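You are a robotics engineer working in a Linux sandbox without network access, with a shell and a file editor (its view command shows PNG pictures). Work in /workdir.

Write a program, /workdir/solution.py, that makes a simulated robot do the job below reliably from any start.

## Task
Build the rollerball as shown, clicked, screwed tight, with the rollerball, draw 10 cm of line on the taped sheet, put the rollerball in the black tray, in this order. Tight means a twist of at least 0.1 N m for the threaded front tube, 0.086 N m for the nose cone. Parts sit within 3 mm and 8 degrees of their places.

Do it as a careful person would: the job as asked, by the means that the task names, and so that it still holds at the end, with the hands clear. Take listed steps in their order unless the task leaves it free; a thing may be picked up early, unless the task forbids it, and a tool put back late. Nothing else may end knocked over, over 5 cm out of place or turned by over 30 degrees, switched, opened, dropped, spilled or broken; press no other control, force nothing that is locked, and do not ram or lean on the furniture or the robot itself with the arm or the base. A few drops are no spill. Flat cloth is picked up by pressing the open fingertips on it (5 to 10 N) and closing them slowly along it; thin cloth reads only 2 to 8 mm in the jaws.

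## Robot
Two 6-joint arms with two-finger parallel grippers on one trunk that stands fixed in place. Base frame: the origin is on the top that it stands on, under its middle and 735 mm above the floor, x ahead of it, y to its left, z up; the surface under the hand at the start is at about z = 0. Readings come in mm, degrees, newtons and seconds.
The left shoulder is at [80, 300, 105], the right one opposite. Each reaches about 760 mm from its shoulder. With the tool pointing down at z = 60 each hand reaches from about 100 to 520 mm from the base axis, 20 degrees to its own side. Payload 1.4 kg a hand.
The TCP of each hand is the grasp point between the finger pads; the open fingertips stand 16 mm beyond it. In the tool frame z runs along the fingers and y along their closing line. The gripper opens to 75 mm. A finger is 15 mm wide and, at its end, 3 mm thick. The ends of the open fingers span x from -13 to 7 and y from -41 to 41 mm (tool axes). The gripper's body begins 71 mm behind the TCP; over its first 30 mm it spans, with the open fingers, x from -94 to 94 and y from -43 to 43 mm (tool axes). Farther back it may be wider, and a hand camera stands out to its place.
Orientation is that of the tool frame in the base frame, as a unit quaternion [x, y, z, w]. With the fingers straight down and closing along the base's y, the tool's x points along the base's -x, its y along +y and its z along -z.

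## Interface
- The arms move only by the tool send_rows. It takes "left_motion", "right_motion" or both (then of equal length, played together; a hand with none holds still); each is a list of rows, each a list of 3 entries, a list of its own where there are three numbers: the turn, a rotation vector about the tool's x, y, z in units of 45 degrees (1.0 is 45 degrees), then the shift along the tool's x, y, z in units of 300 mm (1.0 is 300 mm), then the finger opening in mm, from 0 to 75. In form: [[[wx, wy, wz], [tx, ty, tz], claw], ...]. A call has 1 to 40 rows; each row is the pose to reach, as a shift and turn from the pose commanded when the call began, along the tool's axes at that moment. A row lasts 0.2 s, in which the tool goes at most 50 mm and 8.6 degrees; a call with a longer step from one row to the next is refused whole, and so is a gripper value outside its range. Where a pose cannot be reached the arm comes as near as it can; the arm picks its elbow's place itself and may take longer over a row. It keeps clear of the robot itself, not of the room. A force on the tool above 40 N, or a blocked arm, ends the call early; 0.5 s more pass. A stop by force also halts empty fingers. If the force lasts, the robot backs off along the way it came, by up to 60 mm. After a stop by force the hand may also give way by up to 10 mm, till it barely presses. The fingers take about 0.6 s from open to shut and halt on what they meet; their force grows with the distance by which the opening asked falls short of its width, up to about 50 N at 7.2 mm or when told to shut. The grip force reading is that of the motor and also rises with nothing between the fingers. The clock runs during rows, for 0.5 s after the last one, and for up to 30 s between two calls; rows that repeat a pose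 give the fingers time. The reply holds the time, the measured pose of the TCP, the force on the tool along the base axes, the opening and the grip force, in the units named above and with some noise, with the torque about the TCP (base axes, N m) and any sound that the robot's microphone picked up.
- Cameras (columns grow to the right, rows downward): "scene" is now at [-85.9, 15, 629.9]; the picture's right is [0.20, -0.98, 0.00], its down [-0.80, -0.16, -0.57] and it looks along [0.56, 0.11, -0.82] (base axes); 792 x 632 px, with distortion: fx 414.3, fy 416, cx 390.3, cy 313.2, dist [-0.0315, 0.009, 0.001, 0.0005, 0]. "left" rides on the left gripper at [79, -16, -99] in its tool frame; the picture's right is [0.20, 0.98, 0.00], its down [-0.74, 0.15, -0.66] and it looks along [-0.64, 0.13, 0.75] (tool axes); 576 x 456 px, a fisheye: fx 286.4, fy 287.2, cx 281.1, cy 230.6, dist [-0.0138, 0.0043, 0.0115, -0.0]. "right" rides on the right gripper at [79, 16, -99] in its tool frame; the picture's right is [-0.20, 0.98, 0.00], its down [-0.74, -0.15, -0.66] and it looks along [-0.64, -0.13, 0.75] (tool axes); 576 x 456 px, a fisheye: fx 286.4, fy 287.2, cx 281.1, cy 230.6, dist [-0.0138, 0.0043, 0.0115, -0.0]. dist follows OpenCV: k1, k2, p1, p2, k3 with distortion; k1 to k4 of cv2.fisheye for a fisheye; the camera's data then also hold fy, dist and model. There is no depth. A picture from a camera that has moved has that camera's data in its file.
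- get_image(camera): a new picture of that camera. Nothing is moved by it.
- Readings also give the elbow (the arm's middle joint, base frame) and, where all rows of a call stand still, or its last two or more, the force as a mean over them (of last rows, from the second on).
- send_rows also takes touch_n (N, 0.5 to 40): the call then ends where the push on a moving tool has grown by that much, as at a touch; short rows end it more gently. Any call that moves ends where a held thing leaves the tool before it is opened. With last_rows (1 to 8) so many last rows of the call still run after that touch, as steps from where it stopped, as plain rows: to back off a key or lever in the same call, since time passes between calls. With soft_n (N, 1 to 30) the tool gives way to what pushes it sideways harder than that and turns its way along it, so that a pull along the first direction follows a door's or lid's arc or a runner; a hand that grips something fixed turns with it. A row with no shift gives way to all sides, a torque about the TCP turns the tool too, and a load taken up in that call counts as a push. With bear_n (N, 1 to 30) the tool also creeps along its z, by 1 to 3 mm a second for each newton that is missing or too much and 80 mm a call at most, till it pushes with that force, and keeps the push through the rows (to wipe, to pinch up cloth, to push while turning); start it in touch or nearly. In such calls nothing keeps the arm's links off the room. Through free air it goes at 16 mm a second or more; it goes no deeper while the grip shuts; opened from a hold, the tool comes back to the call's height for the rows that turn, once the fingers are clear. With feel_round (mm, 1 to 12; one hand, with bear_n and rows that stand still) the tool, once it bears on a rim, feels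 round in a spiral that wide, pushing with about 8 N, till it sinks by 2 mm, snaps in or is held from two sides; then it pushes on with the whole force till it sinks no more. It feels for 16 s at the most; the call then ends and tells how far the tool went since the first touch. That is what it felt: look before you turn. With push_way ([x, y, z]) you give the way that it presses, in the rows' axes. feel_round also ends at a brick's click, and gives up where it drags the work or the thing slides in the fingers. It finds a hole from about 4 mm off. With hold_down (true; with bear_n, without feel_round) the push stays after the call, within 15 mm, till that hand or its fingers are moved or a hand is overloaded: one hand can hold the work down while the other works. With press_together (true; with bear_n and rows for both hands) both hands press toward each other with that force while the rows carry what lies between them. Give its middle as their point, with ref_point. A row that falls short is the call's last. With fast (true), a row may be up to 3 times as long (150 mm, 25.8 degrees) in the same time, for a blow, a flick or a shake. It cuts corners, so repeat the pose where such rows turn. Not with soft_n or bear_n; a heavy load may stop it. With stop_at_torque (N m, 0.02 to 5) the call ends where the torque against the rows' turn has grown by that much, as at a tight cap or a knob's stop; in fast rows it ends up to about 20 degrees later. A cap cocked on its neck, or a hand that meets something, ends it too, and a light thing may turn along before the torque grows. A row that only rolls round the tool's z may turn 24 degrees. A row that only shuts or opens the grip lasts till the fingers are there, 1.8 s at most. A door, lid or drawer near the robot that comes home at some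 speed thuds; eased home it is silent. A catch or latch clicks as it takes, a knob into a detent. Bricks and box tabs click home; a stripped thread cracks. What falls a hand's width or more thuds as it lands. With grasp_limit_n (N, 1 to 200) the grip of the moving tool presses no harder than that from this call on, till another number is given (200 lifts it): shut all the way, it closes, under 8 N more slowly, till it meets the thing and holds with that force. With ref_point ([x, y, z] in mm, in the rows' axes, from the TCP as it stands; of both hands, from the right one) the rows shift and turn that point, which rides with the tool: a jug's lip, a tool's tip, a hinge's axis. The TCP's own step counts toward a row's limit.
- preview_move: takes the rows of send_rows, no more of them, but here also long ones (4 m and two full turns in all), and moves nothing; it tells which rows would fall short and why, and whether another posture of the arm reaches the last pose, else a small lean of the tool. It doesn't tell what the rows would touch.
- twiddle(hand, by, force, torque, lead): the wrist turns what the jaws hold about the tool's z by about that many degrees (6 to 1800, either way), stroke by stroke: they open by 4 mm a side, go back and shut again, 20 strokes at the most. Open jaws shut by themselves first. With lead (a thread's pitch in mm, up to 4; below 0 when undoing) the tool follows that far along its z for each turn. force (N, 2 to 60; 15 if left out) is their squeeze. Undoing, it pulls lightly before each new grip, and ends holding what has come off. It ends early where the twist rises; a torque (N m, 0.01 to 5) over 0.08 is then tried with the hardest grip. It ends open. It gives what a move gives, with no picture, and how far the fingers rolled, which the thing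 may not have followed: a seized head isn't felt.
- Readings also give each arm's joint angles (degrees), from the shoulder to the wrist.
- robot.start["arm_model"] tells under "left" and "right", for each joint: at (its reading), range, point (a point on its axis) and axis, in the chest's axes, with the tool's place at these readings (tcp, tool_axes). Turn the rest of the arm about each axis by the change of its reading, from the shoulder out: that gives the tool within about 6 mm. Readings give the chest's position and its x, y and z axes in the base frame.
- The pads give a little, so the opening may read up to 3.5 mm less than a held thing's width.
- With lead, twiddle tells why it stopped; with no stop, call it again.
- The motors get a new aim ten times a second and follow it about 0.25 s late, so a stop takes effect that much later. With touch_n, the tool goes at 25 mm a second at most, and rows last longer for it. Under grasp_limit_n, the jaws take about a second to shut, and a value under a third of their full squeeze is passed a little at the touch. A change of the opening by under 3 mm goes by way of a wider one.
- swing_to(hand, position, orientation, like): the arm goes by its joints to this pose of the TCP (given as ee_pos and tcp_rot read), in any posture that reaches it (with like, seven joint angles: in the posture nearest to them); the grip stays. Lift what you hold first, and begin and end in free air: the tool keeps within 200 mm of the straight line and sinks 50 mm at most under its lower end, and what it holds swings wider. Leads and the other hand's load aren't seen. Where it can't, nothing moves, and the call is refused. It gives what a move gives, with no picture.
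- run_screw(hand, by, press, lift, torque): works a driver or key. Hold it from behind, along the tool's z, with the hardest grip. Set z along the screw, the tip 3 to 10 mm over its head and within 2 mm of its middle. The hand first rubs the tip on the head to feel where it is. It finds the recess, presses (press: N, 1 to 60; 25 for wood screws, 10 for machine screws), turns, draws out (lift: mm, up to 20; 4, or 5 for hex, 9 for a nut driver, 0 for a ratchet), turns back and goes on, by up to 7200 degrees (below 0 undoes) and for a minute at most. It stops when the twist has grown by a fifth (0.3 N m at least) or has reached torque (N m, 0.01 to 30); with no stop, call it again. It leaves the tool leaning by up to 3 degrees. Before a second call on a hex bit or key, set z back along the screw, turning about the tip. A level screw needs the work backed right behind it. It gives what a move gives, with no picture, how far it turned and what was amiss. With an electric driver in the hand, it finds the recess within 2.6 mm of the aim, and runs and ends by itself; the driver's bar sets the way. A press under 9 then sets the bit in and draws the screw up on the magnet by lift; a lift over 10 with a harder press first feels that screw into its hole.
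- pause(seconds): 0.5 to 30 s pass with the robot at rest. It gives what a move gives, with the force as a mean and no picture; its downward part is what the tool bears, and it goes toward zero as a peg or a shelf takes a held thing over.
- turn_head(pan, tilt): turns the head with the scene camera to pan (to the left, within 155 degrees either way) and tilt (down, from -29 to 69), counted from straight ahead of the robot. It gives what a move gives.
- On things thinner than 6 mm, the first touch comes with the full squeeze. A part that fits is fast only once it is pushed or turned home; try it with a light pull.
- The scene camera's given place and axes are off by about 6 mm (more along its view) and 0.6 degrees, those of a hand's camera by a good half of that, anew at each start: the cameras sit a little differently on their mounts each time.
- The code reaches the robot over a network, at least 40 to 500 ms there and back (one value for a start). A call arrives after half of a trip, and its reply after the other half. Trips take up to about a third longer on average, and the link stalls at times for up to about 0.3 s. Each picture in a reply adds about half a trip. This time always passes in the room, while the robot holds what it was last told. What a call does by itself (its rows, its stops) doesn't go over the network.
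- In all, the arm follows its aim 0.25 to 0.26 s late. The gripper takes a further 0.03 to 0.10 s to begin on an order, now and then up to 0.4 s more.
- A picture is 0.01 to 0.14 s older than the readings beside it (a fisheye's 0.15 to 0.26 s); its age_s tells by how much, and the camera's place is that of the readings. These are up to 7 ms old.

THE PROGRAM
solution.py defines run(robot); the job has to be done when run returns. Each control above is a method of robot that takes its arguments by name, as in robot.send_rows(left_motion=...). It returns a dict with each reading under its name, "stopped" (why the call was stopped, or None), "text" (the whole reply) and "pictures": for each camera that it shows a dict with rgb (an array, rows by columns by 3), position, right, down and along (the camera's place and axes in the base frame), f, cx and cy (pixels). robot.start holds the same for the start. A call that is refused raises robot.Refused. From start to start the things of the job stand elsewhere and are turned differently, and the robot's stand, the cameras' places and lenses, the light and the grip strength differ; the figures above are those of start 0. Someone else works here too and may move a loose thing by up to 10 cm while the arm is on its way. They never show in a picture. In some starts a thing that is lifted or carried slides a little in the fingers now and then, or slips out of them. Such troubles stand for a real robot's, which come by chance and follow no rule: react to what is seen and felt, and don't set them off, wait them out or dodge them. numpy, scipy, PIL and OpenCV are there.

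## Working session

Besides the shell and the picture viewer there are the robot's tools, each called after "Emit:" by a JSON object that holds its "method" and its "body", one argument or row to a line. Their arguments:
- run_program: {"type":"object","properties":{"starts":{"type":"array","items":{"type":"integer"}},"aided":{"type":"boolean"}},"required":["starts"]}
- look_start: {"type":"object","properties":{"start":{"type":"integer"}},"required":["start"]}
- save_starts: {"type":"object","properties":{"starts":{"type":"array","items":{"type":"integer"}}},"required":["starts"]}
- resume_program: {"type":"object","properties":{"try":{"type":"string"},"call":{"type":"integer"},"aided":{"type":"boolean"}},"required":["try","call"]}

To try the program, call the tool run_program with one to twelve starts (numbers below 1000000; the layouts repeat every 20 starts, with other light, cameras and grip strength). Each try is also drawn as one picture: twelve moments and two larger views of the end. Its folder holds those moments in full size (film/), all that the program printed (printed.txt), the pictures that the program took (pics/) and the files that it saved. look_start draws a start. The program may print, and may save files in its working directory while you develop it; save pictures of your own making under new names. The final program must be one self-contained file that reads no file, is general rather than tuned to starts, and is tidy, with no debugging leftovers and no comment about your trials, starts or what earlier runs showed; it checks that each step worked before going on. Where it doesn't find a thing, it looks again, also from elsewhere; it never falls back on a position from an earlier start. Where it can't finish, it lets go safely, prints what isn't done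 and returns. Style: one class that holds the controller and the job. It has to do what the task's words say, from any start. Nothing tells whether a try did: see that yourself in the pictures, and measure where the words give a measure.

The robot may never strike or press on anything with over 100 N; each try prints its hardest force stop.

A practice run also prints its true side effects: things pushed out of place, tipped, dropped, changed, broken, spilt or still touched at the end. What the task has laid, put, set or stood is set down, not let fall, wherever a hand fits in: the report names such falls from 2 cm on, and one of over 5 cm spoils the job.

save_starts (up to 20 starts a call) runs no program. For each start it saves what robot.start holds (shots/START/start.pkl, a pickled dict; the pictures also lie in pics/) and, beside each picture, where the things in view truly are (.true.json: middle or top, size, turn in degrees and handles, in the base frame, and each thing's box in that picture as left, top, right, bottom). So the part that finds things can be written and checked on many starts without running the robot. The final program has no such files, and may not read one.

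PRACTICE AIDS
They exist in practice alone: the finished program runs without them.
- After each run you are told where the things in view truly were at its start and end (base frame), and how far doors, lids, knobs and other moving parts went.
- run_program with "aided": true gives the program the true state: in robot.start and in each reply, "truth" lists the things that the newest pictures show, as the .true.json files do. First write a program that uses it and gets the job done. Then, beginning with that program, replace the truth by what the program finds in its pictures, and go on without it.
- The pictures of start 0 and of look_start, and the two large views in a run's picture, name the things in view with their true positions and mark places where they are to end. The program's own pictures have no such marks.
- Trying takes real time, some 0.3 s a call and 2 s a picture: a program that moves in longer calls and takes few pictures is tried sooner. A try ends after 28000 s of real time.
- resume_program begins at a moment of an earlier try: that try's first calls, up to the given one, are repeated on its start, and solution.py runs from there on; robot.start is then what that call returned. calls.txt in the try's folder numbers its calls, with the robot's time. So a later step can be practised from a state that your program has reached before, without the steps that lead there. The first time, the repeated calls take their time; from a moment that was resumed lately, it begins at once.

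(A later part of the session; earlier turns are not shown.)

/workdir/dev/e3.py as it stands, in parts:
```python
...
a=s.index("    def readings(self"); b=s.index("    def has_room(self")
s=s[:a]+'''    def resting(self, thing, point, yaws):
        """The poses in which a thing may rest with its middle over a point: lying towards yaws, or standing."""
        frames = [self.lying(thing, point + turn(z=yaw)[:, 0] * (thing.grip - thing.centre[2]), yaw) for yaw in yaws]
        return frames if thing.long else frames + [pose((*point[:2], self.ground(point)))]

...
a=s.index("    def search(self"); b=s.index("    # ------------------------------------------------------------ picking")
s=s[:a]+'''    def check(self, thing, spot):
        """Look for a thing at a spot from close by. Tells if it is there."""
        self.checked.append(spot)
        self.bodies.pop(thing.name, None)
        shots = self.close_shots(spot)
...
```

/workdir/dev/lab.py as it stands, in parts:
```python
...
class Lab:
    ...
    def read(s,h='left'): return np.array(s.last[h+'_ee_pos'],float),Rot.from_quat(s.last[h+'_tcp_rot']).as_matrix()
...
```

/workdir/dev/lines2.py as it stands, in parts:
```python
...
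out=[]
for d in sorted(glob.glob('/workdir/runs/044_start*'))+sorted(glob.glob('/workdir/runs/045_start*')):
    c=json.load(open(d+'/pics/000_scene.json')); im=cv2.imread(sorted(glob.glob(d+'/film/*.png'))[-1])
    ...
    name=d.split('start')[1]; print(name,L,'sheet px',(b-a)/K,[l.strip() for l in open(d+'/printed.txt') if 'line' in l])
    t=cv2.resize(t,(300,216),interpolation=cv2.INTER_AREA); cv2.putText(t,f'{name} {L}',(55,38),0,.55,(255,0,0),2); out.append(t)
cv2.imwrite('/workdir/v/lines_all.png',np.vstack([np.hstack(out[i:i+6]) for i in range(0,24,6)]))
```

Emit:
{"method": "run_program", "body": {
  "starts": [4019,4008,4005,4010,4002,4004,4000,4001,4003,4006,4007,4011]
}}

```text
start 4019: the program ran to its end; ended at 605 s after 389 calls; force stops 0; side effects: none; picture: runs/046_start4019/film.png
truly, at the start (base frame, mm): brass balance weight middle [177.0, 444.0, 36.0], turned -124.0 degrees; red band middle [251.0, 554.0, 29.0], turned -124.0 degrees; black grip sleeve middle [244.0, 452.0, 39.0], turned -124.0 degrees; white ring middle [226.0, 517.0, 29.0], turned -124.0 degrees; ink refill middle [294.0, 524.0, 68.0], turned -124.0 degrees; threaded front tube middle [269.0, 488.0, 52.0], turned -124.0 degrees; nose cone middle [201.0, 481.0, 39.0], turned -124.0 degrees; rollerball middle [270.0, 360.0, 54.0], turned -90.0 degrees; taped sheet middle [290.0, 225.0, 0.0], its own corners [[202.0, 287.0, 0.0], [202.0, 163.0, 0.0], [378.0, 163.0, 0.0], [378.0, 287.0, 0.0]], 100% lying open; tray top [458.0, 268.0, 4.0], turned -88.0 degrees; mixing dish middle [420.0, -210.0, 9.0], turned -90.0 degrees; pen parts board middle [235.0, 484.0, 18.0], turned -124.0 degrees; square water flask middle [420.0, -130.0, 31.0],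 turned -90.0 degrees; paint caddy middle [275.0, -140.0, 14.0], turned -90.0 degrees; flask cap middle [420.0, -60.0, 8.0], turned -90.0 degrees; leaflet middle [644.0, -145.0, 133.0], turned -90.0 degrees
truly, at the end (base frame, mm): red band middle [456.0, 268.0, 14.0], turned -176.0 degrees; black grip sleeve middle [456.0, 239.0, 14.0], turned -176.0 degrees; white ring middle [457.0, 224.0, 13.0], turned -176.0 degrees; threaded front tube middle [457.0, 240.0, 14.0], turned -1.0 degrees; nose cone middle [457.0, 209.0, 14.0], turned 0.0 degrees; rollerball middle [455.0, 300.0, 15.0], turned -178.0 degrees; taped sheet middle [290.0, 225.0, 0.0], its own corners [[202.0, 287.0, 0.0], [202.0, 163.0, 0.0], [378.0, 163.0, 0.0], [378.0, 287.0, 0.0]], 100% lying open; tray top [458.0, 268.0, 4.0], turned -88.0 degrees; mixing dish middle [420.0, -210.0, 9.0], turned -90.0 degrees; square water flask middle [420.0, -130.0, 31.0], turned -90.0 degrees; black tray middle [458.0, 268.0, 8.0], turned -88.0 degrees; paint caddy middle [275.0, -140.0, 14.0], turned -90.0 degrees; leaflet middle [621.0, 397.0, 133.0], turned -93.0 degrees; flask cap middle [420.0, -60.0, 8.0], turned -90.0 degrees; pen parts board middle [235.0, 485.0, 18.0], turned -124.0 degrees; leaflet middle [644.0, -145.0, 133.0], turned -90.0 degrees
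The line is 122 mm long.
The job is done.

start 4008: the program ran to its end; ended at 637 s after 415 calls; force stops 0; side effects: none; picture: runs/046_start4008/film.png
truly, at the start (base frame, mm): brass balance weight middle [318.0, 253.0, 36.0], turned -97.0 degrees; red band middle [334.0, 384.0, 29.0], turned -97.0 degrees; black grip sleeve middle [375.0, 290.0, 39.0], turned -97.0 degrees; white ring middle [329.0, 340.0, 29.0], turned -97.0 degrees; ink refill middle [386.0, 377.0, 68.0], turned -97.0 degrees; threaded front tube middle [380.0, 334.0, 52.0], turned -97.0 degrees; nose cone middle [323.0, 296.0, 39.0], turned -97.0 degrees; rollerball middle [220.0, 110.0, 54.0], turned -90.0 degrees; taped sheet middle [240.0, -25.0, 0.0], its own corners [[152.0, 37.0, 0.0], [152.0, -87.0, 0.0], [328.0, -87.0, 0.0], [328.0, 37.0, 0.0]], 100% lying open; tray top [399.0, 48.0, 4.0], turned -85.0 degrees; flask cap middle [370.0, -310.0, 8.0], turned -90.0 degrees; pen parts board middle [352.0, 315.0, 18.0], turned -97.0 degrees; square water flask middle [370.0, -380.0, 31.0], turned -90.0 degrees; medium blue brush middle [273.0, -202.0, 18.0], turned -90.0 degrees; mixing dish middle [370.0, -460.0, 9.0], turned -90.0 degrees; leaflet middle [594.0, -395.0, 133.0], turned -90.0 degrees
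truly, at the end (base frame, mm): red band middle [396.0, 54.0, 14.0], turned -175.0 degrees; black grip sleeve middle [399.0, 26.0, 14.0], turned -175.0 degrees; white ring middle [401.0, 10.0, 14.0], turned -175.0 degrees; threaded front tube middle [399.0, 26.0, 14.0], turned -175.0 degrees; nose cone middle [402.0, -5.0, 14.0], turned 5.0 degrees; rollerball middle [393.0, 87.0, 14.0], turned -175.0 degrees; taped sheet middle [240.0, -25.0, 0.0], its own corners [[152.0, 37.0, 0.0], [152.0, -87.0, 0.0], [328.0, -87.0, 0.0], [328.0, 37.0, 0.0]], 100% lying open; tray top [399.0, 48.0, 4.0], turned -85.0 degrees; flask cap middle [370.0, -310.0, 8.0], turned -90.0 degrees; square water flask middle [370.0, -380.0, 31.0], turned -90.0 degrees; medium blue brush middle [273.0, -202.0, 18.0], turned -90.0 degrees; mixing dish middle [370.0, -460.0, 9.0], turned -90.0 degrees; leaflet middle [594.0, -395.0, 133.0], turned -90.0 degrees; black tray middle [399.0, 48.0, 8.0], turned -85.0 degrees; thin red brush middle [273.0, -166.0, 17.0], turned -90.0 degrees; paint caddy middle [225.0, -390.0, 14.0], turned -90.0 degrees
The line is 128 mm long.
The job is done.

start 4005: the program ran to its end; ended at 635 s after 406 calls; force stops 0; side effects: none; picture: runs/046_start4005/film.png
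truly, at the start (base frame, mm): brass balance weight middle [243.0, 267.0, 36.0], turned -82.0 degrees; red band middle [225.0, 398.0, 29.0], turned -82.0 degrees; black grip sleeve middle [289.0, 318.0, 39.0], turned -82.0 degrees; white ring middle [231.0, 354.0, 29.0], turned -82.0 degrees; ink refill middle [277.0, 405.0, 68.0], turned -82.0 degrees; threaded front tube middle [283.0, 361.0, 52.0], turned -82.0 degrees; nose cone middle [237.0, 310.0, 39.0], turned -82.0 degrees; rollerball middle [270.0, 160.0, 54.0], turned -90.0 degrees; taped sheet middle [290.0, 25.0, 0.0], its own corners [[202.0, 87.0, 0.0], [202.0, -37.0, 0.0], [378.0, -37.0, 0.0], [378.0, 87.0, 0.0]], 100% lying open; tray top [381.0, 246.0, 4.0], turned 94.0 degrees; square water flask middle [420.0, -330.0, 31.0], turned -90.0 degrees; black tray middle [381.0, 246.0, 8.0], turned 94.0 degrees; flask cap middle [420.0, -260.0, 8.0], turned -90.0 degrees; mixing dish middle [420.0, -410.0, 9.0], turned -90.0 degrees; paint caddy middle [275.0, -340.0, 14.0], turned -90.0 degrees; pen parts board middle [260.0, 336.0, 18.0], turned -82.0 degrees
truly, at the end (base frame, mm): red band middle [379.0, 243.0, 14.0], turned -175.0 degrees; black grip sleeve middle [382.0, 214.0, 14.0], turned -175.0 degrees; white ring middle [383.0, 199.0, 14.0], turned -176.0 degrees; threaded front tube middle [382.0, 214.0, 14.0], turned -175.0 degrees; nose cone middle [384.0, 184.0, 14.0], turned -158.0 degrees; rollerball middle [377.0, 275.0, 14.0], turned -176.0 degrees; taped sheet middle [290.0, 25.0, 0.0], its own corners [[202.0, 87.0, 0.0], [202.0, -37.0, 0.0], [378.0, -37.0, 0.0], [378.0, 87.0, 0.0]], 100% lying open; tray top [381.0, 246.0, 4.0], turned 94.0 degrees; square water flask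 middle [420.0, -330.0, 31.0], turned -90.0 degrees; flask cap middle [420.0, -260.0, 8.0], turned -90.0 degrees; mixing dish middle [420.0, -410.0, 9.0], turned -90.0 degrees; paint caddy middle [275.0, -340.0, 14.0], turned -90.0 degrees; medium blue brush middle [323.0, -152.0, 18.0], turned -90.0 degrees; black tray middle [381.0, 246.0, 8.0], turned 94.0 degrees; thin red brush middle [323.0, -116.0, 17.0], turned -90.0 degrees; brush rest middle [303.0, -115.0, 9.0], turned -90.0 degrees
The line is 126 mm long.
The job is done.

start 4010: the program ran to its end; ended at 644 s after 421 calls; force stops 0; side effects: none; picture: runs/046_start4010/film.png
truly, at the start (base frame, mm): brass balance weight middle [240.0, 353.0, 36.0], turned -126.0 degrees; red band middle [319.0, 460.0, 29.0], turned -126.0 degrees; black grip sleeve middle [308.0, 358.0, 39.0], turned -126.0 degrees; white ring middle [293.0, 424.0, 29.0], turned -126.0 degrees; ink refill middle [361.0, 429.0, 68.0], turned -126.0 degrees; threaded front tube middle [334.0, 393.0, 52.0], turned -126.0 degrees; nose cone middle [266.0, 389.0, 39.0], turned -126.0 degrees; rollerball middle [270.0, 210.0, 54.0], turned -90.0 degrees; taped sheet middle [290.0, 75.0, 0.0], its own corners [[202.0, 137.0, 0.0], [202.0, 13.0, 0.0], [378.0, 13.0, 0.0], [378.0, 137.0, 0.0]], 100% lying open; tray top [479.0, 116.0, 4.0], turned -97.0 degrees; square water flask middle [420.0, -280.0, 31.0], turned -90.0 degrees; mixing dish middle [420.0, -360.0, 9.0], turned -90.0 degrees; flask cap middle [420.0, -210.0, 8.0], turned -90.0 degrees; paint caddy middle [275.0, -290.0, 14.0], turned -90.0 degrees; pen parts board middle [300.0, 391.0, 18.0], turned -126.0 degrees; black tray middle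 [479.0, 116.0, 8.0], turned -97.0 degrees
truly, at the end (base frame, mm): red band middle [478.0, 113.0, 14.0], turned 173.0 degrees; black grip sleeve middle [475.0, 84.0, 15.0], turned 173.0 degrees; white ring middle [473.0, 69.0, 14.0], turned 173.0 degrees; threaded front tube middle [475.0, 85.0, 14.0], turned -7.0 degrees; nose cone middle [471.0, 54.0, 14.0], turned -7.0 degrees; rollerball middle [482.0, 145.0, 14.0], turned 173.0 degrees; taped sheet middle [290.0, 75.0, 0.0], its own corners [[202.0, 137.0, 0.0], [202.0, 13.0, 0.0], [378.0, 13.0, 0.0], [378.0, 137.0, 0.0]], 100% lying open; tray top [477.0, 115.0, 4.0], turned -97.0 degrees; square water flask middle [420.0, -280.0, 31.0], turned -90.0 degrees; mixing dish middle [420.0, -360.0, 9.0], turned -90.0 degrees; flask cap middle [420.0, -210.0, 8.0], turned -90.0 degrees; paint caddy middle [275.0, -290.0, 14.0], turned -90.0 degrees; black tray middle [477.0, 115.0, 8.0], turned -97.0 degrees; leaflet middle [644.0, -295.0, 133.0], turned -90.0 degrees; medium blue brush middle [323.0, -102.0, 18.0], turned -90.0 degrees; pen parts board middle [302.0, 386.0, 18.0], turned -129.0 degrees
Trouble: the fingers missed the red band.
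The line is 122 mm long.
The job is done.

start 4002: the program ran to its end; ended at 650 s after 426 calls; force stops 0; side effects: none; picture: runs/046_start4002/film.png
truly, at the start (base frame, mm): brass balance weight middle [232.0, 296.0, 36.0], turned -97.0 degrees; red band middle [249.0, 427.0, 29.0], turned -97.0 degrees; black grip sleeve middle [289.0, 333.0, 39.0], turned -97.0 degrees; white ring middle [243.0, 383.0, 29.0], turned -97.0 degrees; ink refill middle [300.0, 420.0, 68.0], turned -97.0 degrees; threaded front tube middle [295.0, 376.0, 52.0], turned -97.0 degrees; nose cone middle [238.0, 339.0, 39.0], turned -97.0 degrees; rollerball middle [270.0, 160.0, 54.0], turned -90.0 degrees; taped sheet middle [290.0, 25.0, 0.0], its own corners [[202.0, 87.0, 0.0], [202.0, -37.0, 0.0], [378.0, -37.0, 0.0], [378.0, 87.0, 0.0]], 100% lying open; tray top [435.0, 188.0, 4.0], turned -79.0 degrees; square water flask middle [420.0, -330.0, 31.0], turned -90.0 degrees; flask cap middle [420.0, -260.0, 8.0], turned -90.0 degrees; mixing dish middle [420.0, -410.0, 9.0], turned -90.0 degrees; black tray middle [435.0, 188.0, 8.0], turned -79.0 degrees; paint caddy middle [275.0, -340.0, 14.0], turned -90.0 degrees; pen parts board middle [266.0, 358.0, 18.0], turned -97.0 degrees
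truly, at the end (base frame, mm): red band middle [435.0, 186.0, 14.0], turned -169.0 degrees; black grip sleeve middle [441.0, 158.0, 15.0], turned -169.0 degrees; white ring middle [443.0, 143.0, 14.0], turned -169.0 degrees; threaded front tube middle [440.0, 158.0, 14.0], turned -169.0 degrees; nose cone middle [446.0, 128.0, 14.0], turned -169.0 degrees; rollerball middle [428.0, 218.0, 14.0], turned -169.0 degrees; taped sheet middle [290.0, 25.0, 0.0], its own corners [[202.0, 87.0, 0.0], [202.0, -37.0, 0.0], [378.0, -37.0, 0.0], [378.0, 87.0, 0.0]], 100% lying open; tray top [435.0, 188.0, 4.0], turned -79.0 degrees; square water flask middle [420.0, -330.0, 31.0], turned -90.0 degrees; flask cap middle [420.0, -260.0, 8.0], turned -90.0 degrees; mixing dish middle [420.0, -410.0, 9.0], turned -90.0 degrees; paint caddy middle [275.0, -340.0, 14.0], turned -90.0 degrees; black tray middle [435.0, 188.0, 8.0], turned -79.0 degrees; medium blue brush middle [323.0, -152.0, 18.0], turned -90.0 degrees; thin red brush middle [323.0, -116.0, 17.0], turned -90.0 degrees; brush rest middle [303.0, -115.0, 9.0], turned -90.0 degrees
The line is 124 mm long.
The job is done.

start 4004: the program ran to its end; ended at 646 s after 405 calls; force stops 0; side effects: none; picture: runs/046_start4004/film.png
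truly, at the start (base frame, mm): brass balance weight middle [269.0, 351.0, 36.0], turned -55.0 degrees; red band middle [194.0, 460.0, 29.0], turned -55.0 degrees; black grip sleeve middle [287.0, 417.0, 39.0], turned -55.0 degrees; white ring middle [219.0, 424.0, 29.0], turned -55.0 degrees; ink refill middle [236.0, 490.0, 68.0], turned -55.0 degrees; threaded front tube middle [261.0, 453.0, 52.0], turned -55.0 degrees; nose cone middle [244.0, 388.0, 39.0], turned -55.0 degrees; rollerball middle [270.0, 210.0, 54.0], turned -90.0 degrees; taped sheet middle [290.0, 75.0, 0.0], its own corners [[202.0, 137.0, 0.0], [202.0, 13.0, 0.0], [378.0, 13.0, 0.0], [378.0, 137.0, 0.0]], 100% lying open; tray top [441.0, 240.0, 4.0], turned -104.0 degrees; square water flask middle [420.0, -280.0, 31.0], turned -90.0 degrees; mixing dish middle [420.0, -360.0, 9.0], turned -90.0 degrees; black tray middle [441.0, 240.0, 8.0], turned -104.0 degrees; flask cap middle [420.0, -210.0, 8.0], turned -90.0 degrees; paint caddy middle [275.0, -290.0, 14.0], turned -90.0 degrees; pen parts board middle [253.0, 420.0, 18.0], turned -55.0 degrees
truly, at the end (base frame, mm): red band middle [438.0, 237.0, 15.0], turned 165.0 degrees; black grip sleeve middle [431.0, 209.0, 14.0], turned 165.0 degrees; white ring middle [427.0, 194.0, 15.0], turned 165.0 degrees; threaded front tube middle [431.0, 210.0, 14.0], turned 165.0 degrees; nose cone middle [423.0, 180.0, 14.0], turned 165.0 degrees; rollerball middle [446.0, 269.0, 14.0], turned 165.0 degrees; taped sheet middle [290.0, 75.0, 0.0], its own corners [[202.0, 137.0, 0.0], [202.0, 13.0, 0.0], [378.0, 13.0, 0.0], [378.0, 137.0, 0.0]], 100% lying open; tray top [441.0, 240.0, 4.0], turned -104.0 degrees; square water flask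 middle [420.0, -280.0, 31.0], turned -90.0 degrees; mixing dish middle [420.0, -360.0, 9.0], turned -90.0 degrees; flask cap middle [420.0, -210.0, 8.0], turned -90.0 degrees; paint caddy middle [275.0, -290.0, 14.0], turned -90.0 degrees; black tray middle [441.0, 240.0, 8.0], turned -104.0 degrees; medium blue brush middle [323.0, -102.0, 18.0], turned -90.0 degrees; leaflet middle [644.0, -295.0, 133.0], turned -90.0 degrees; leaflet middle [616.0, 218.0, 133.0], turned -90.0 degrees
The line is 126 mm long.
The job is done.

start 4000: the program ran to its end; ended at 667 s after 402 calls; force stops 0; side effects: none; picture: runs/046_start4000/film.png
truly, at the start (base frame, mm): brass balance weight middle [238.0, 306.0, 36.0], turned -120.0 degrees; red band middle [304.0, 419.0, 29.0], turned -120.0 degrees; black grip sleeve middle [305.0, 317.0, 39.0], turned -120.0 degrees; white ring middle [282.0, 381.0, 29.0], turned -120.0 degrees; ink refill middle [349.0, 393.0, 68.0], turned -120.0 degrees; threaded front tube middle [327.0, 355.0, 52.0], turned -120.0 degrees; nose cone middle [260.0, 344.0, 39.0], turned -120.0 degrees; rollerball middle [270.0, 160.0, 54.0], turned -90.0 degrees; taped sheet middle [290.0, 25.0, 0.0], its own corners [[202.0, 87.0, 0.0], [202.0, -37.0, 0.0], [378.0, -37.0, 0.0], [378.0, 87.0, 0.0]], 100% lying open; tray top [421.0, 91.0, 4.0], turned -92.0 degrees; square water flask middle [420.0, -330.0, 31.0], turned -90.0 degrees; flask cap middle [420.0, -260.0, 8.0], turned -90.0 degrees; pen parts board middle [293.0, 349.0, 18.0], turned -120.0 degrees; mixing dish middle [420.0, -410.0, 9.0], turned -90.0 degrees; paint caddy middle [275.0, -340.0, 14.0], turned -90.0 degrees; leaflet middle [585.0,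 228.0, 133.0], turned -91.0 degrees
truly, at the end (base frame, mm): red band middle [422.0, 88.0, 14.0], turned 178.0 degrees; black grip sleeve middle [421.0, 59.0, 15.0], turned 178.0 degrees; white ring middle [420.0, 44.0, 15.0], turned 178.0 degrees; threaded front tube middle [421.0, 60.0, 15.0], turned -3.0 degrees; nose cone middle [419.0, 29.0, 14.0], turned -2.0 degrees; rollerball middle [423.0, 121.0, 15.0], turned 178.0 degrees; taped sheet middle [290.0, 25.0, 0.0], its own corners [[202.0, 87.0, 0.0], [202.0, -37.0, 0.0], [378.0, -37.0, 0.0], [378.0, 87.0, 0.0]], 100% lying open; tray top [421.0, 91.0, 4.0], turned -92.0 degrees; square water flask middle [420.0, -330.0, 31.0], turned -90.0 degrees; flask cap middle [420.0, -260.0, 8.0], turned -90.0 degrees; mixing dish middle [420.0, -410.0, 9.0], turned -90.0 degrees; paint caddy middle [275.0, -340.0, 14.0], turned -90.0 degrees; medium blue brush middle [323.0, -152.0, 18.0], turned -90.0 degrees; black tray middle [421.0, 91.0, 8.0], turned -92.0 degrees; leaflet middle [585.0, 228.0, 133.0], turned -91.0 degrees; thin red brush middle [323.0, -116.0, 17.0], turned -90.0 degrees
The line is 122 mm long.
The job is done.

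start 4001: the program ran to its end; ended at 647 s after 422 calls; force stops 0; side effects: none; picture: runs/046_start4001/film.png
truly, at the start (base frame, mm): brass balance weight middle [361.0, 309.0, 36.0], turned -89.0 degrees; red band middle [360.0, 441.0, 29.0], turned -89.0 degrees; black grip sleeve middle [413.0, 354.0, 39.0], turned -89.0 degrees; white ring middle [360.0, 397.0, 29.0], turned -89.0 degrees; ink refill middle [412.0, 442.0, 68.0], turned -89.0 degrees; threaded front tube middle [412.0, 398.0, 52.0], turned -89.0 degrees; nose cone middle [361.0, 353.0, 39.0], turned -89.0 degrees; rollerball middle [270.0, 160.0, 54.0], turned -90.0 degrees; taped sheet middle [290.0, 25.0, 0.0], its own corners [[202.0, 87.0, 0.0], [202.0, -37.0, 0.0], [378.0, -37.0, 0.0], [378.0, 87.0, 0.0]], 100% lying open; tray top [430.0, 85.0, 4.0], turned -82.0 degrees; square water flask middle [420.0, -330.0, 31.0], turned -90.0 degrees; flask cap middle [420.0, -260.0, 8.0], turned -90.0 degrees; pen parts board middle [387.0, 375.0, 18.0], turned -89.0 degrees; mixing dish middle [420.0, -410.0, 9.0], turned -90.0 degrees; paint caddy middle [275.0, -340.0, 14.0], turned -90.0 degrees; medium blue brush middle [323.0, -152.0, 18.0], turned -90.0 degrees
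truly, at the end (base frame, mm): red band middle [433.0, 87.0, 14.0], turned -172.0 degrees; black grip sleeve middle [438.0, 58.0, 14.0], turned -172.0 degrees; white ring middle [440.0, 43.0, 14.0], turned -172.0 degrees; threaded front tube middle [437.0, 58.0, 14.0], turned -172.0 degrees; nose cone middle [442.0, 28.0, 14.0], turned -171.0 degrees; rollerball middle [428.0, 119.0, 14.0], turned -172.0 degrees; taped sheet middle [290.0, 25.0, 0.0], its own corners [[202.0, 87.0, 0.0], [202.0, -37.0, 0.0], [378.0, -37.0, 0.0], [378.0, 87.0, 0.0]], 100% lying open; tray top [431.0, 85.0, 4.0], turned -82.0 degrees; square water flask middle [420.0, -330.0, 31.0], turned -90.0 degrees; flask cap middle [420.0, -260.0, 8.0], turned -90.0 degrees; mixing dish middle [420.0, -410.0, 9.0], turned -90.0 degrees; paint caddy middle [275.0, -340.0, 14.0], turned -90.0 degrees; medium blue brush middle [323.0, -152.0, 18.0], turned -90.0 degrees; black tray middle [431.0, 85.0, 8.0], turned -82.0 degrees; thin red brush middle [323.0, -116.0, 17.0], turned -90.0 degrees; brush rest middle [303.0, -115.0, 9.0], turned -90.0 degrees
The line is 124 mm long.
The job is done.

start 4003: the program ran to its end; ended at 746 s after 400 calls; force stops 0; side effects: none; picture: runs/046_start4003/film.png
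truly, at the start (base frame, mm): brass balance weight middle [239.0, 289.0, 36.0], turned -119.0 degrees; red band middle [304.0, 404.0, 29.0], turned -119.0 degrees; black grip sleeve middle [306.0, 302.0, 39.0], turned -119.0 degrees; white ring middle [282.0, 366.0, 29.0], turned -119.0 degrees; ink refill middle [349.0, 379.0, 68.0], turned -119.0 degrees; threaded front tube middle [328.0, 341.0, 52.0], turned -119.0 degrees; nose cone middle [261.0, 327.0, 39.0], turned -119.0 degrees; rollerball middle [270.0, 160.0, 54.0], turned -90.0 degrees; taped sheet middle [290.0, 25.0, 0.0], its own corners [[202.0, 87.0, 0.0], [202.0, -37.0, 0.0], [378.0, -37.0, 0.0], [378.0, 87.0, 0.0]], 100% lying open; tray top [453.0, 102.0, 4.0], turned -89.0 degrees; square water flask middle [420.0, -330.0, 31.0], turned -90.0 degrees; flask cap middle [420.0, -260.0, 8.0], turned -90.0 degrees; pen parts board middle [294.0, 334.0, 18.0], turned -119.0 degrees; mixing dish middle [420.0, -410.0, 9.0], turned -90.0 degrees; paint caddy middle [275.0, -340.0, 14.0], turned -90.0 degrees; medium blue brush middle [323.0, -152.0, 18.0], turned -90.0 degrees
truly, at the end (base frame, mm): red band middle [455.0, 102.0, 14.0], turned -178.0 degrees; black grip sleeve middle [456.0, 73.0, 14.0], turned -178.0 degrees; white ring middle [457.0, 57.0, 14.0], turned -178.0 degrees; threaded front tube middle [456.0, 73.0, 14.0], turned 1.0 degrees; nose cone middle [457.0, 42.0, 14.0], turned 1.0 degrees; rollerball middle [454.0, 134.0, 14.0], turned -179.0 degrees; taped sheet middle [290.0, 25.0, 0.0], its own corners [[202.0, 87.0, 0.0], [202.0, -37.0, 0.0], [378.0, -37.0, 0.0], [378.0, 87.0, 0.0]], 100% lying open; tray top [453.0, 102.0, 4.0], turned -89.0 degrees; square water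 flask middle [420.0, -330.0, 31.0], turned -90.0 degrees; flask cap middle [420.0, -260.0, 8.0], turned -90.0 degrees; mixing dish middle [420.0, -410.0, 9.0], turned -90.0 degrees; paint caddy middle [275.0, -340.0, 14.0], turned -90.0 degrees; medium blue brush middle [323.0, -152.0, 18.0], turned -90.0 degrees; black tray middle [453.0, 102.0, 8.0], turned -89.0 degrees; thin red brush middle [323.0, -116.0, 17.0], turned -90.0 degrees; brush rest middle [303.0, -115.0, 9.0], turned -90.0 degrees
The line is 126 mm long.
The job is done.

start 4006: the program ran to its end; ended at 656 s after 388 calls; force stops 0; side effects: none; picture: runs/046_start4006/film.png
truly, at the start (base frame, mm): brass balance weight middle [256.0, 262.0, 36.0], turned -119.0 degrees; red band middle [321.0, 377.0, 29.0], turned -119.0 degrees; black grip sleeve middle [323.0, 275.0, 39.0], turned -119.0 degrees; white ring middle [299.0, 339.0, 29.0], turned -119.0 degrees; ink refill middle [366.0, 351.0, 68.0], turned -119.0 degrees; threaded front tube middle [344.0, 313.0, 52.0], turned -119.0 degrees; nose cone middle [277.0, 300.0, 39.0], turned -119.0 degrees; rollerball middle [270.0, 110.0, 54.0], turned -90.0 degrees; taped sheet middle [290.0, -25.0, 0.0], its own corners [[202.0, 37.0, 0.0], [202.0, -87.0, 0.0], [378.0, -87.0, 0.0], [378.0, 37.0, 0.0]], 100% lying open; tray top [470.0, -32.0, 4.0], turned -92.0 degrees; flask cap middle [420.0, -310.0, 8.0], turned -90.0 degrees; square water flask middle [420.0, -380.0, 31.0], turned -90.0 degrees; pen parts board middle [311.0, 307.0, 18.0], turned -119.0 degrees; medium blue brush middle [323.0, -202.0, 18.0], turned -90.0 degrees; paint caddy middle [275.0, -390.0, 14.0], turned -90.0 degrees; thin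 red brush middle [323.0, -166.0, 17.0], turned -90.0 degrees
truly, at the end (base frame, mm): red band middle [471.0, -28.0, 14.0], turned 180.0 degrees; black grip sleeve middle [470.0, -57.0, 14.0], turned 179.0 degrees; white ring middle [469.0, -73.0, 14.0], turned 180.0 degrees; threaded front tube middle [470.0, -57.0, 14.0], turned -4.0 degrees; nose cone middle [469.0, -88.0, 14.0], turned -3.0 degrees; rollerball middle [473.0, 4.0, 15.0], turned 178.0 degrees; taped sheet middle [290.0, -25.0, 0.0], its own corners [[202.0, 37.0, 0.0], [202.0, -87.0, 0.0], [378.0, -87.0, 0.0], [378.0, 37.0, 0.0]], 100% lying open; tray top [471.0, -32.0, 4.0], turned -92.0 degrees; flask cap middle [420.0, -310.0, 8.0], turned -90.0 degrees; square water flask middle [420.0, -380.0, 31.0], turned -90.0 degrees; medium blue brush middle [323.0, -202.0, 18.0], turned -90.0 degrees; paint caddy middle [275.0, -390.0, 14.0], turned -90.0 degrees; thin red brush middle [323.0, -166.0, 17.0], turned -90.0 degrees; mixing dish middle [420.0, -460.0, 9.0], turned -90.0 degrees; brush rest middle [303.0, -165.0, 9.0], turned -90.0 degrees; thick black brush middle [323.0, -130.0, 19.0], turned -90.0 degrees
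The line is 120 mm long.
The job is done.

start 4007: the program ran to its end; ended at 683 s after 404 calls; force stops 0; side effects: none; picture: runs/046_start4007/film.png
truly, at the start (base frame, mm): brass balance weight middle [309.0, 268.0, 36.0], turned -102.0 degrees; red band middle [337.0, 397.0, 29.0], turned -102.0 degrees; black grip sleeve middle [369.0, 300.0, 39.0], turned -102.0 degrees; white ring middle [327.0, 354.0, 29.0], turned -102.0 degrees; ink refill middle [388.0, 386.0, 68.0], turned -102.0 degrees; threaded front tube middle [378.0, 343.0, 52.0], turned -102.0 degrees; nose cone middle [318.0, 311.0, 39.0], turned -102.0 degrees; rollerball middle [220.0, 110.0, 54.0], turned -90.0 degrees; taped sheet middle [240.0, -25.0, 0.0], its own corners [[152.0, 37.0, 0.0], [152.0, -87.0, 0.0], [328.0, -87.0, 0.0], [328.0, 37.0, 0.0]], 100% lying open; tray top [413.0, -5.0, 4.0], turned -96.0 degrees; flask cap middle [370.0, -310.0, 8.0], turned -90.0 degrees; pen parts board middle [348.0, 327.0, 18.0], turned -102.0 degrees; square water flask middle [370.0, -380.0, 31.0], turned -90.0 degrees; leaflet middle [574.0, 198.0, 133.0], turned -90.0 degrees; medium blue brush middle [273.0, -202.0, 18.0], turned -90.0 degrees; mixing dish middle [370.0, -460.0, 9.0], turned -90.0 degrees
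truly, at the end (base frame, mm): red band middle [413.0, -6.0, 14.0], turned 173.0 degrees; black grip sleeve middle [410.0, -35.0, 14.0], turned 173.0 degrees; white ring middle [408.0, -50.0, 14.0], turned 173.0 degrees; threaded front tube middle [410.0, -34.0, 14.0], turned 173.0 degrees; nose cone middle [406.0, -65.0, 14.0], turned 173.0 degrees; rollerball middle [417.0, 26.0, 14.0], turned 173.0 degrees; taped sheet middle [240.0, -25.0, 0.0], its own corners [[152.0, 37.0, 0.0], [152.0, -87.0, 0.0], [328.0, -87.0, 0.0], [328.0, 37.0, 0.0]], 100% lying open; tray top [413.0, -5.0, 4.0], turned -96.0 degrees; flask cap middle [370.0, -310.0, 8.0], turned -90.0 degrees; square water flask middle [370.0, -380.0, 31.0], turned -90.0 degrees; medium blue brush middle [273.0, -202.0, 18.0], turned -90.0 degrees; mixing dish middle [370.0, -460.0, 9.0], turned -90.0 degrees; leaflet middle [594.0, -395.0, 133.0], turned -90.0 degrees; thin red brush middle [273.0, -166.0, 17.0], turned -90.0 degrees; paint caddy middle [225.0, -390.0, 14.0], turned -90.0 degrees; brush rest middle [253.0, -165.0, 9.0], turned -90.0 degrees
The line is 124 mm long.
The job is done.

start 4011: the program ran to its end; ended at 763 s after 410 calls; force stops 0; side effects: none; picture: runs/046_start4011/film.png
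truly, at the start (base frame, mm): brass balance weight middle [259.0, 283.0, 36.0], turned -50.0 degrees; black grip sleeve middle [271.0, 350.0, 39.0], turned -50.0 degrees; ink refill middle [215.0, 417.0, 68.0], turned -50.0 degrees; threaded front tube middle [243.0, 383.0, 52.0], turned -50.0 degrees; nose cone middle [231.0, 316.0, 39.0], turned -50.0 degrees; rollerball middle [270.0, 160.0, 54.0], turned -90.0 degrees; taped sheet middle [290.0, 25.0, 0.0], its own corners [[202.0, 87.0, 0.0], [202.0, -37.0, 0.0], [378.0, -37.0, 0.0], [378.0, 87.0, 0.0]], 100% lying open; tray top [447.0, 148.0, 4.0], turned -90.0 degrees; square water flask middle [420.0, -330.0, 31.0], turned -90.0 degrees; flask cap middle [420.0, -260.0, 8.0], turned -90.0 degrees; mixing dish middle [420.0, -410.0, 9.0], turned -90.0 degrees; paint caddy middle [275.0, -340.0, 14.0], turned -90.0 degrees; black tray middle [447.0, 148.0, 8.0], turned -90.0 degrees; pen parts board middle [237.0, 350.0, 18.0], turned -50.0 degrees; medium blue brush middle [323.0, -152.0, 18.0], turned -90.0 degrees; leaflet middle [618.0, 235.0, 133.0], turned -83.0 degrees
truly, at the end (base frame, mm): red band middle [448.0, 145.0, 14.0], turned 180.0 degrees; black grip sleeve middle [448.0, 116.0, 14.0], turned 180.0 degrees; white ring middle [448.0, 101.0, 14.0], turned 180.0 degrees; threaded front tube middle [448.0, 117.0, 14.0], turned 180.0 degrees; nose cone middle [447.0, 86.0, 14.0], turned 180.0 degrees; rollerball middle [448.0, 178.0, 14.0], turned 180.0 degrees; taped sheet middle [290.0, 25.0, 0.0], its own corners [[202.0, 87.0, 0.0], [202.0, -37.0, 0.0], [378.0, -37.0, 0.0], [378.0, 87.0, 0.0]], 100% lying open; tray top [447.0, 148.0, 4.0], turned -90.0 degrees; square water flask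 middle [420.0, -330.0, 31.0], turned -90.0 degrees; flask cap middle [420.0, -260.0, 8.0], turned -90.0 degrees; mixing dish middle [420.0, -410.0, 9.0], turned -90.0 degrees; paint caddy middle [275.0, -340.0, 14.0], turned -90.0 degrees; black tray middle [447.0, 148.0, 8.0], turned -90.0 degrees; medium blue brush middle [323.0, -152.0, 18.0], turned -90.0 degrees; thin red brush middle [323.0, -116.0, 17.0], turned -90.0 degrees; brush rest middle [303.0, -115.0, 9.0], turned -90.0 degrees
The line is 128 mm long.
The job is done.
```

```bash
cd /workdir; cat > dev/chk.py <<'E'
import sys,re
s=open('/workdir/dev/lines2.py').read()
s=s.replace("sorted(glob.glob('/workdir/runs/044_start*'))+sorted(glob.glob('/workdir/runs/045_start*'))",f"sorted(glob.glob('/workdir/runs/{sys.argv[1]}_start*'))")
s=s.replace("out.append(t)","e=im[max(0,int(0)):300,150:567]; out.append(np.vstack([t,cv2.resize(e,(300,216),interpolation=cv2.INTER_AREA)]))").replace("range(0,24,6)","range(0,12,6)")
exec(s)
E
python3 dev/chk.py 046; python3 - <<'E'
import cv2, numpy as np, glob
fs=sorted(glob.glob('runs/046_start4010/pics/*_left.png'))
print([f[-12:-9] for f in fs])
fs=fs[17:37]
ims=[]
for f in fs:
    im=cv2.imread(f); im=cv2.resize(im,(384,304),interpolation=cv2.INTER_AREA)
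    cv2.putText(im,f.split('/')[-1][:3],(5,20),0,0.7,(0,255,255),2); ims.append(im)
cv2.imwrite('v/a.png',np.vstack([np.hstack(ims[i:i+5]) for i in range(0,20,5)]))
E
```

```text
4000 [124] sheet px 174.5 ['The line is 122 mm long.']
4001 [125] sheet px 175.5 ['The line is 124 mm long.']
4002 [128] sheet px 176.0 ['The line is 124 mm long.']
4003 [127] sheet px 178.0 ['The line is 126 mm long.']
4004 [126] sheet px 178.5 ['The line is 126 mm long.']
4005 [127] sheet px 178.0 ['The line is 126 mm long.']
4006 [126] sheet px 175.0 ['The line is 120 mm long.']
4007 [124] sheet px 177.5 ['The line is 124 mm long.']
4008 [127] sheet px 175.5 ['The line is 128 mm long.']
4010 [123] sheet px 178.0 ['The line is 122 mm long.']
4011 [125] sheet px 174.0 ['The line is 128 mm long.']
4019 [119] sheet px 178.5 ['The line is 122 mm long.']
['000', '003', '006', '008', '011', '015', '017', '020', '024', '027', '029', '032', '034', '038', '040', '050', '054', '066', '073', '075', '087', '091', '094', '106', '112', '114', '124', '128', '132', '135', '146', '148', '151', '155', '158', '164', '166', '171', '173', '182', '188', '191', '202', '265', '267', '275', '279', '281', '284', '288', '293', '296', '300', '302', '310', '314', '317', '319', '324', '326', '330', '332', '342', '345', '349', '414', '416', '422', '433', '439', '441', '451', '453', '456', '468']
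```

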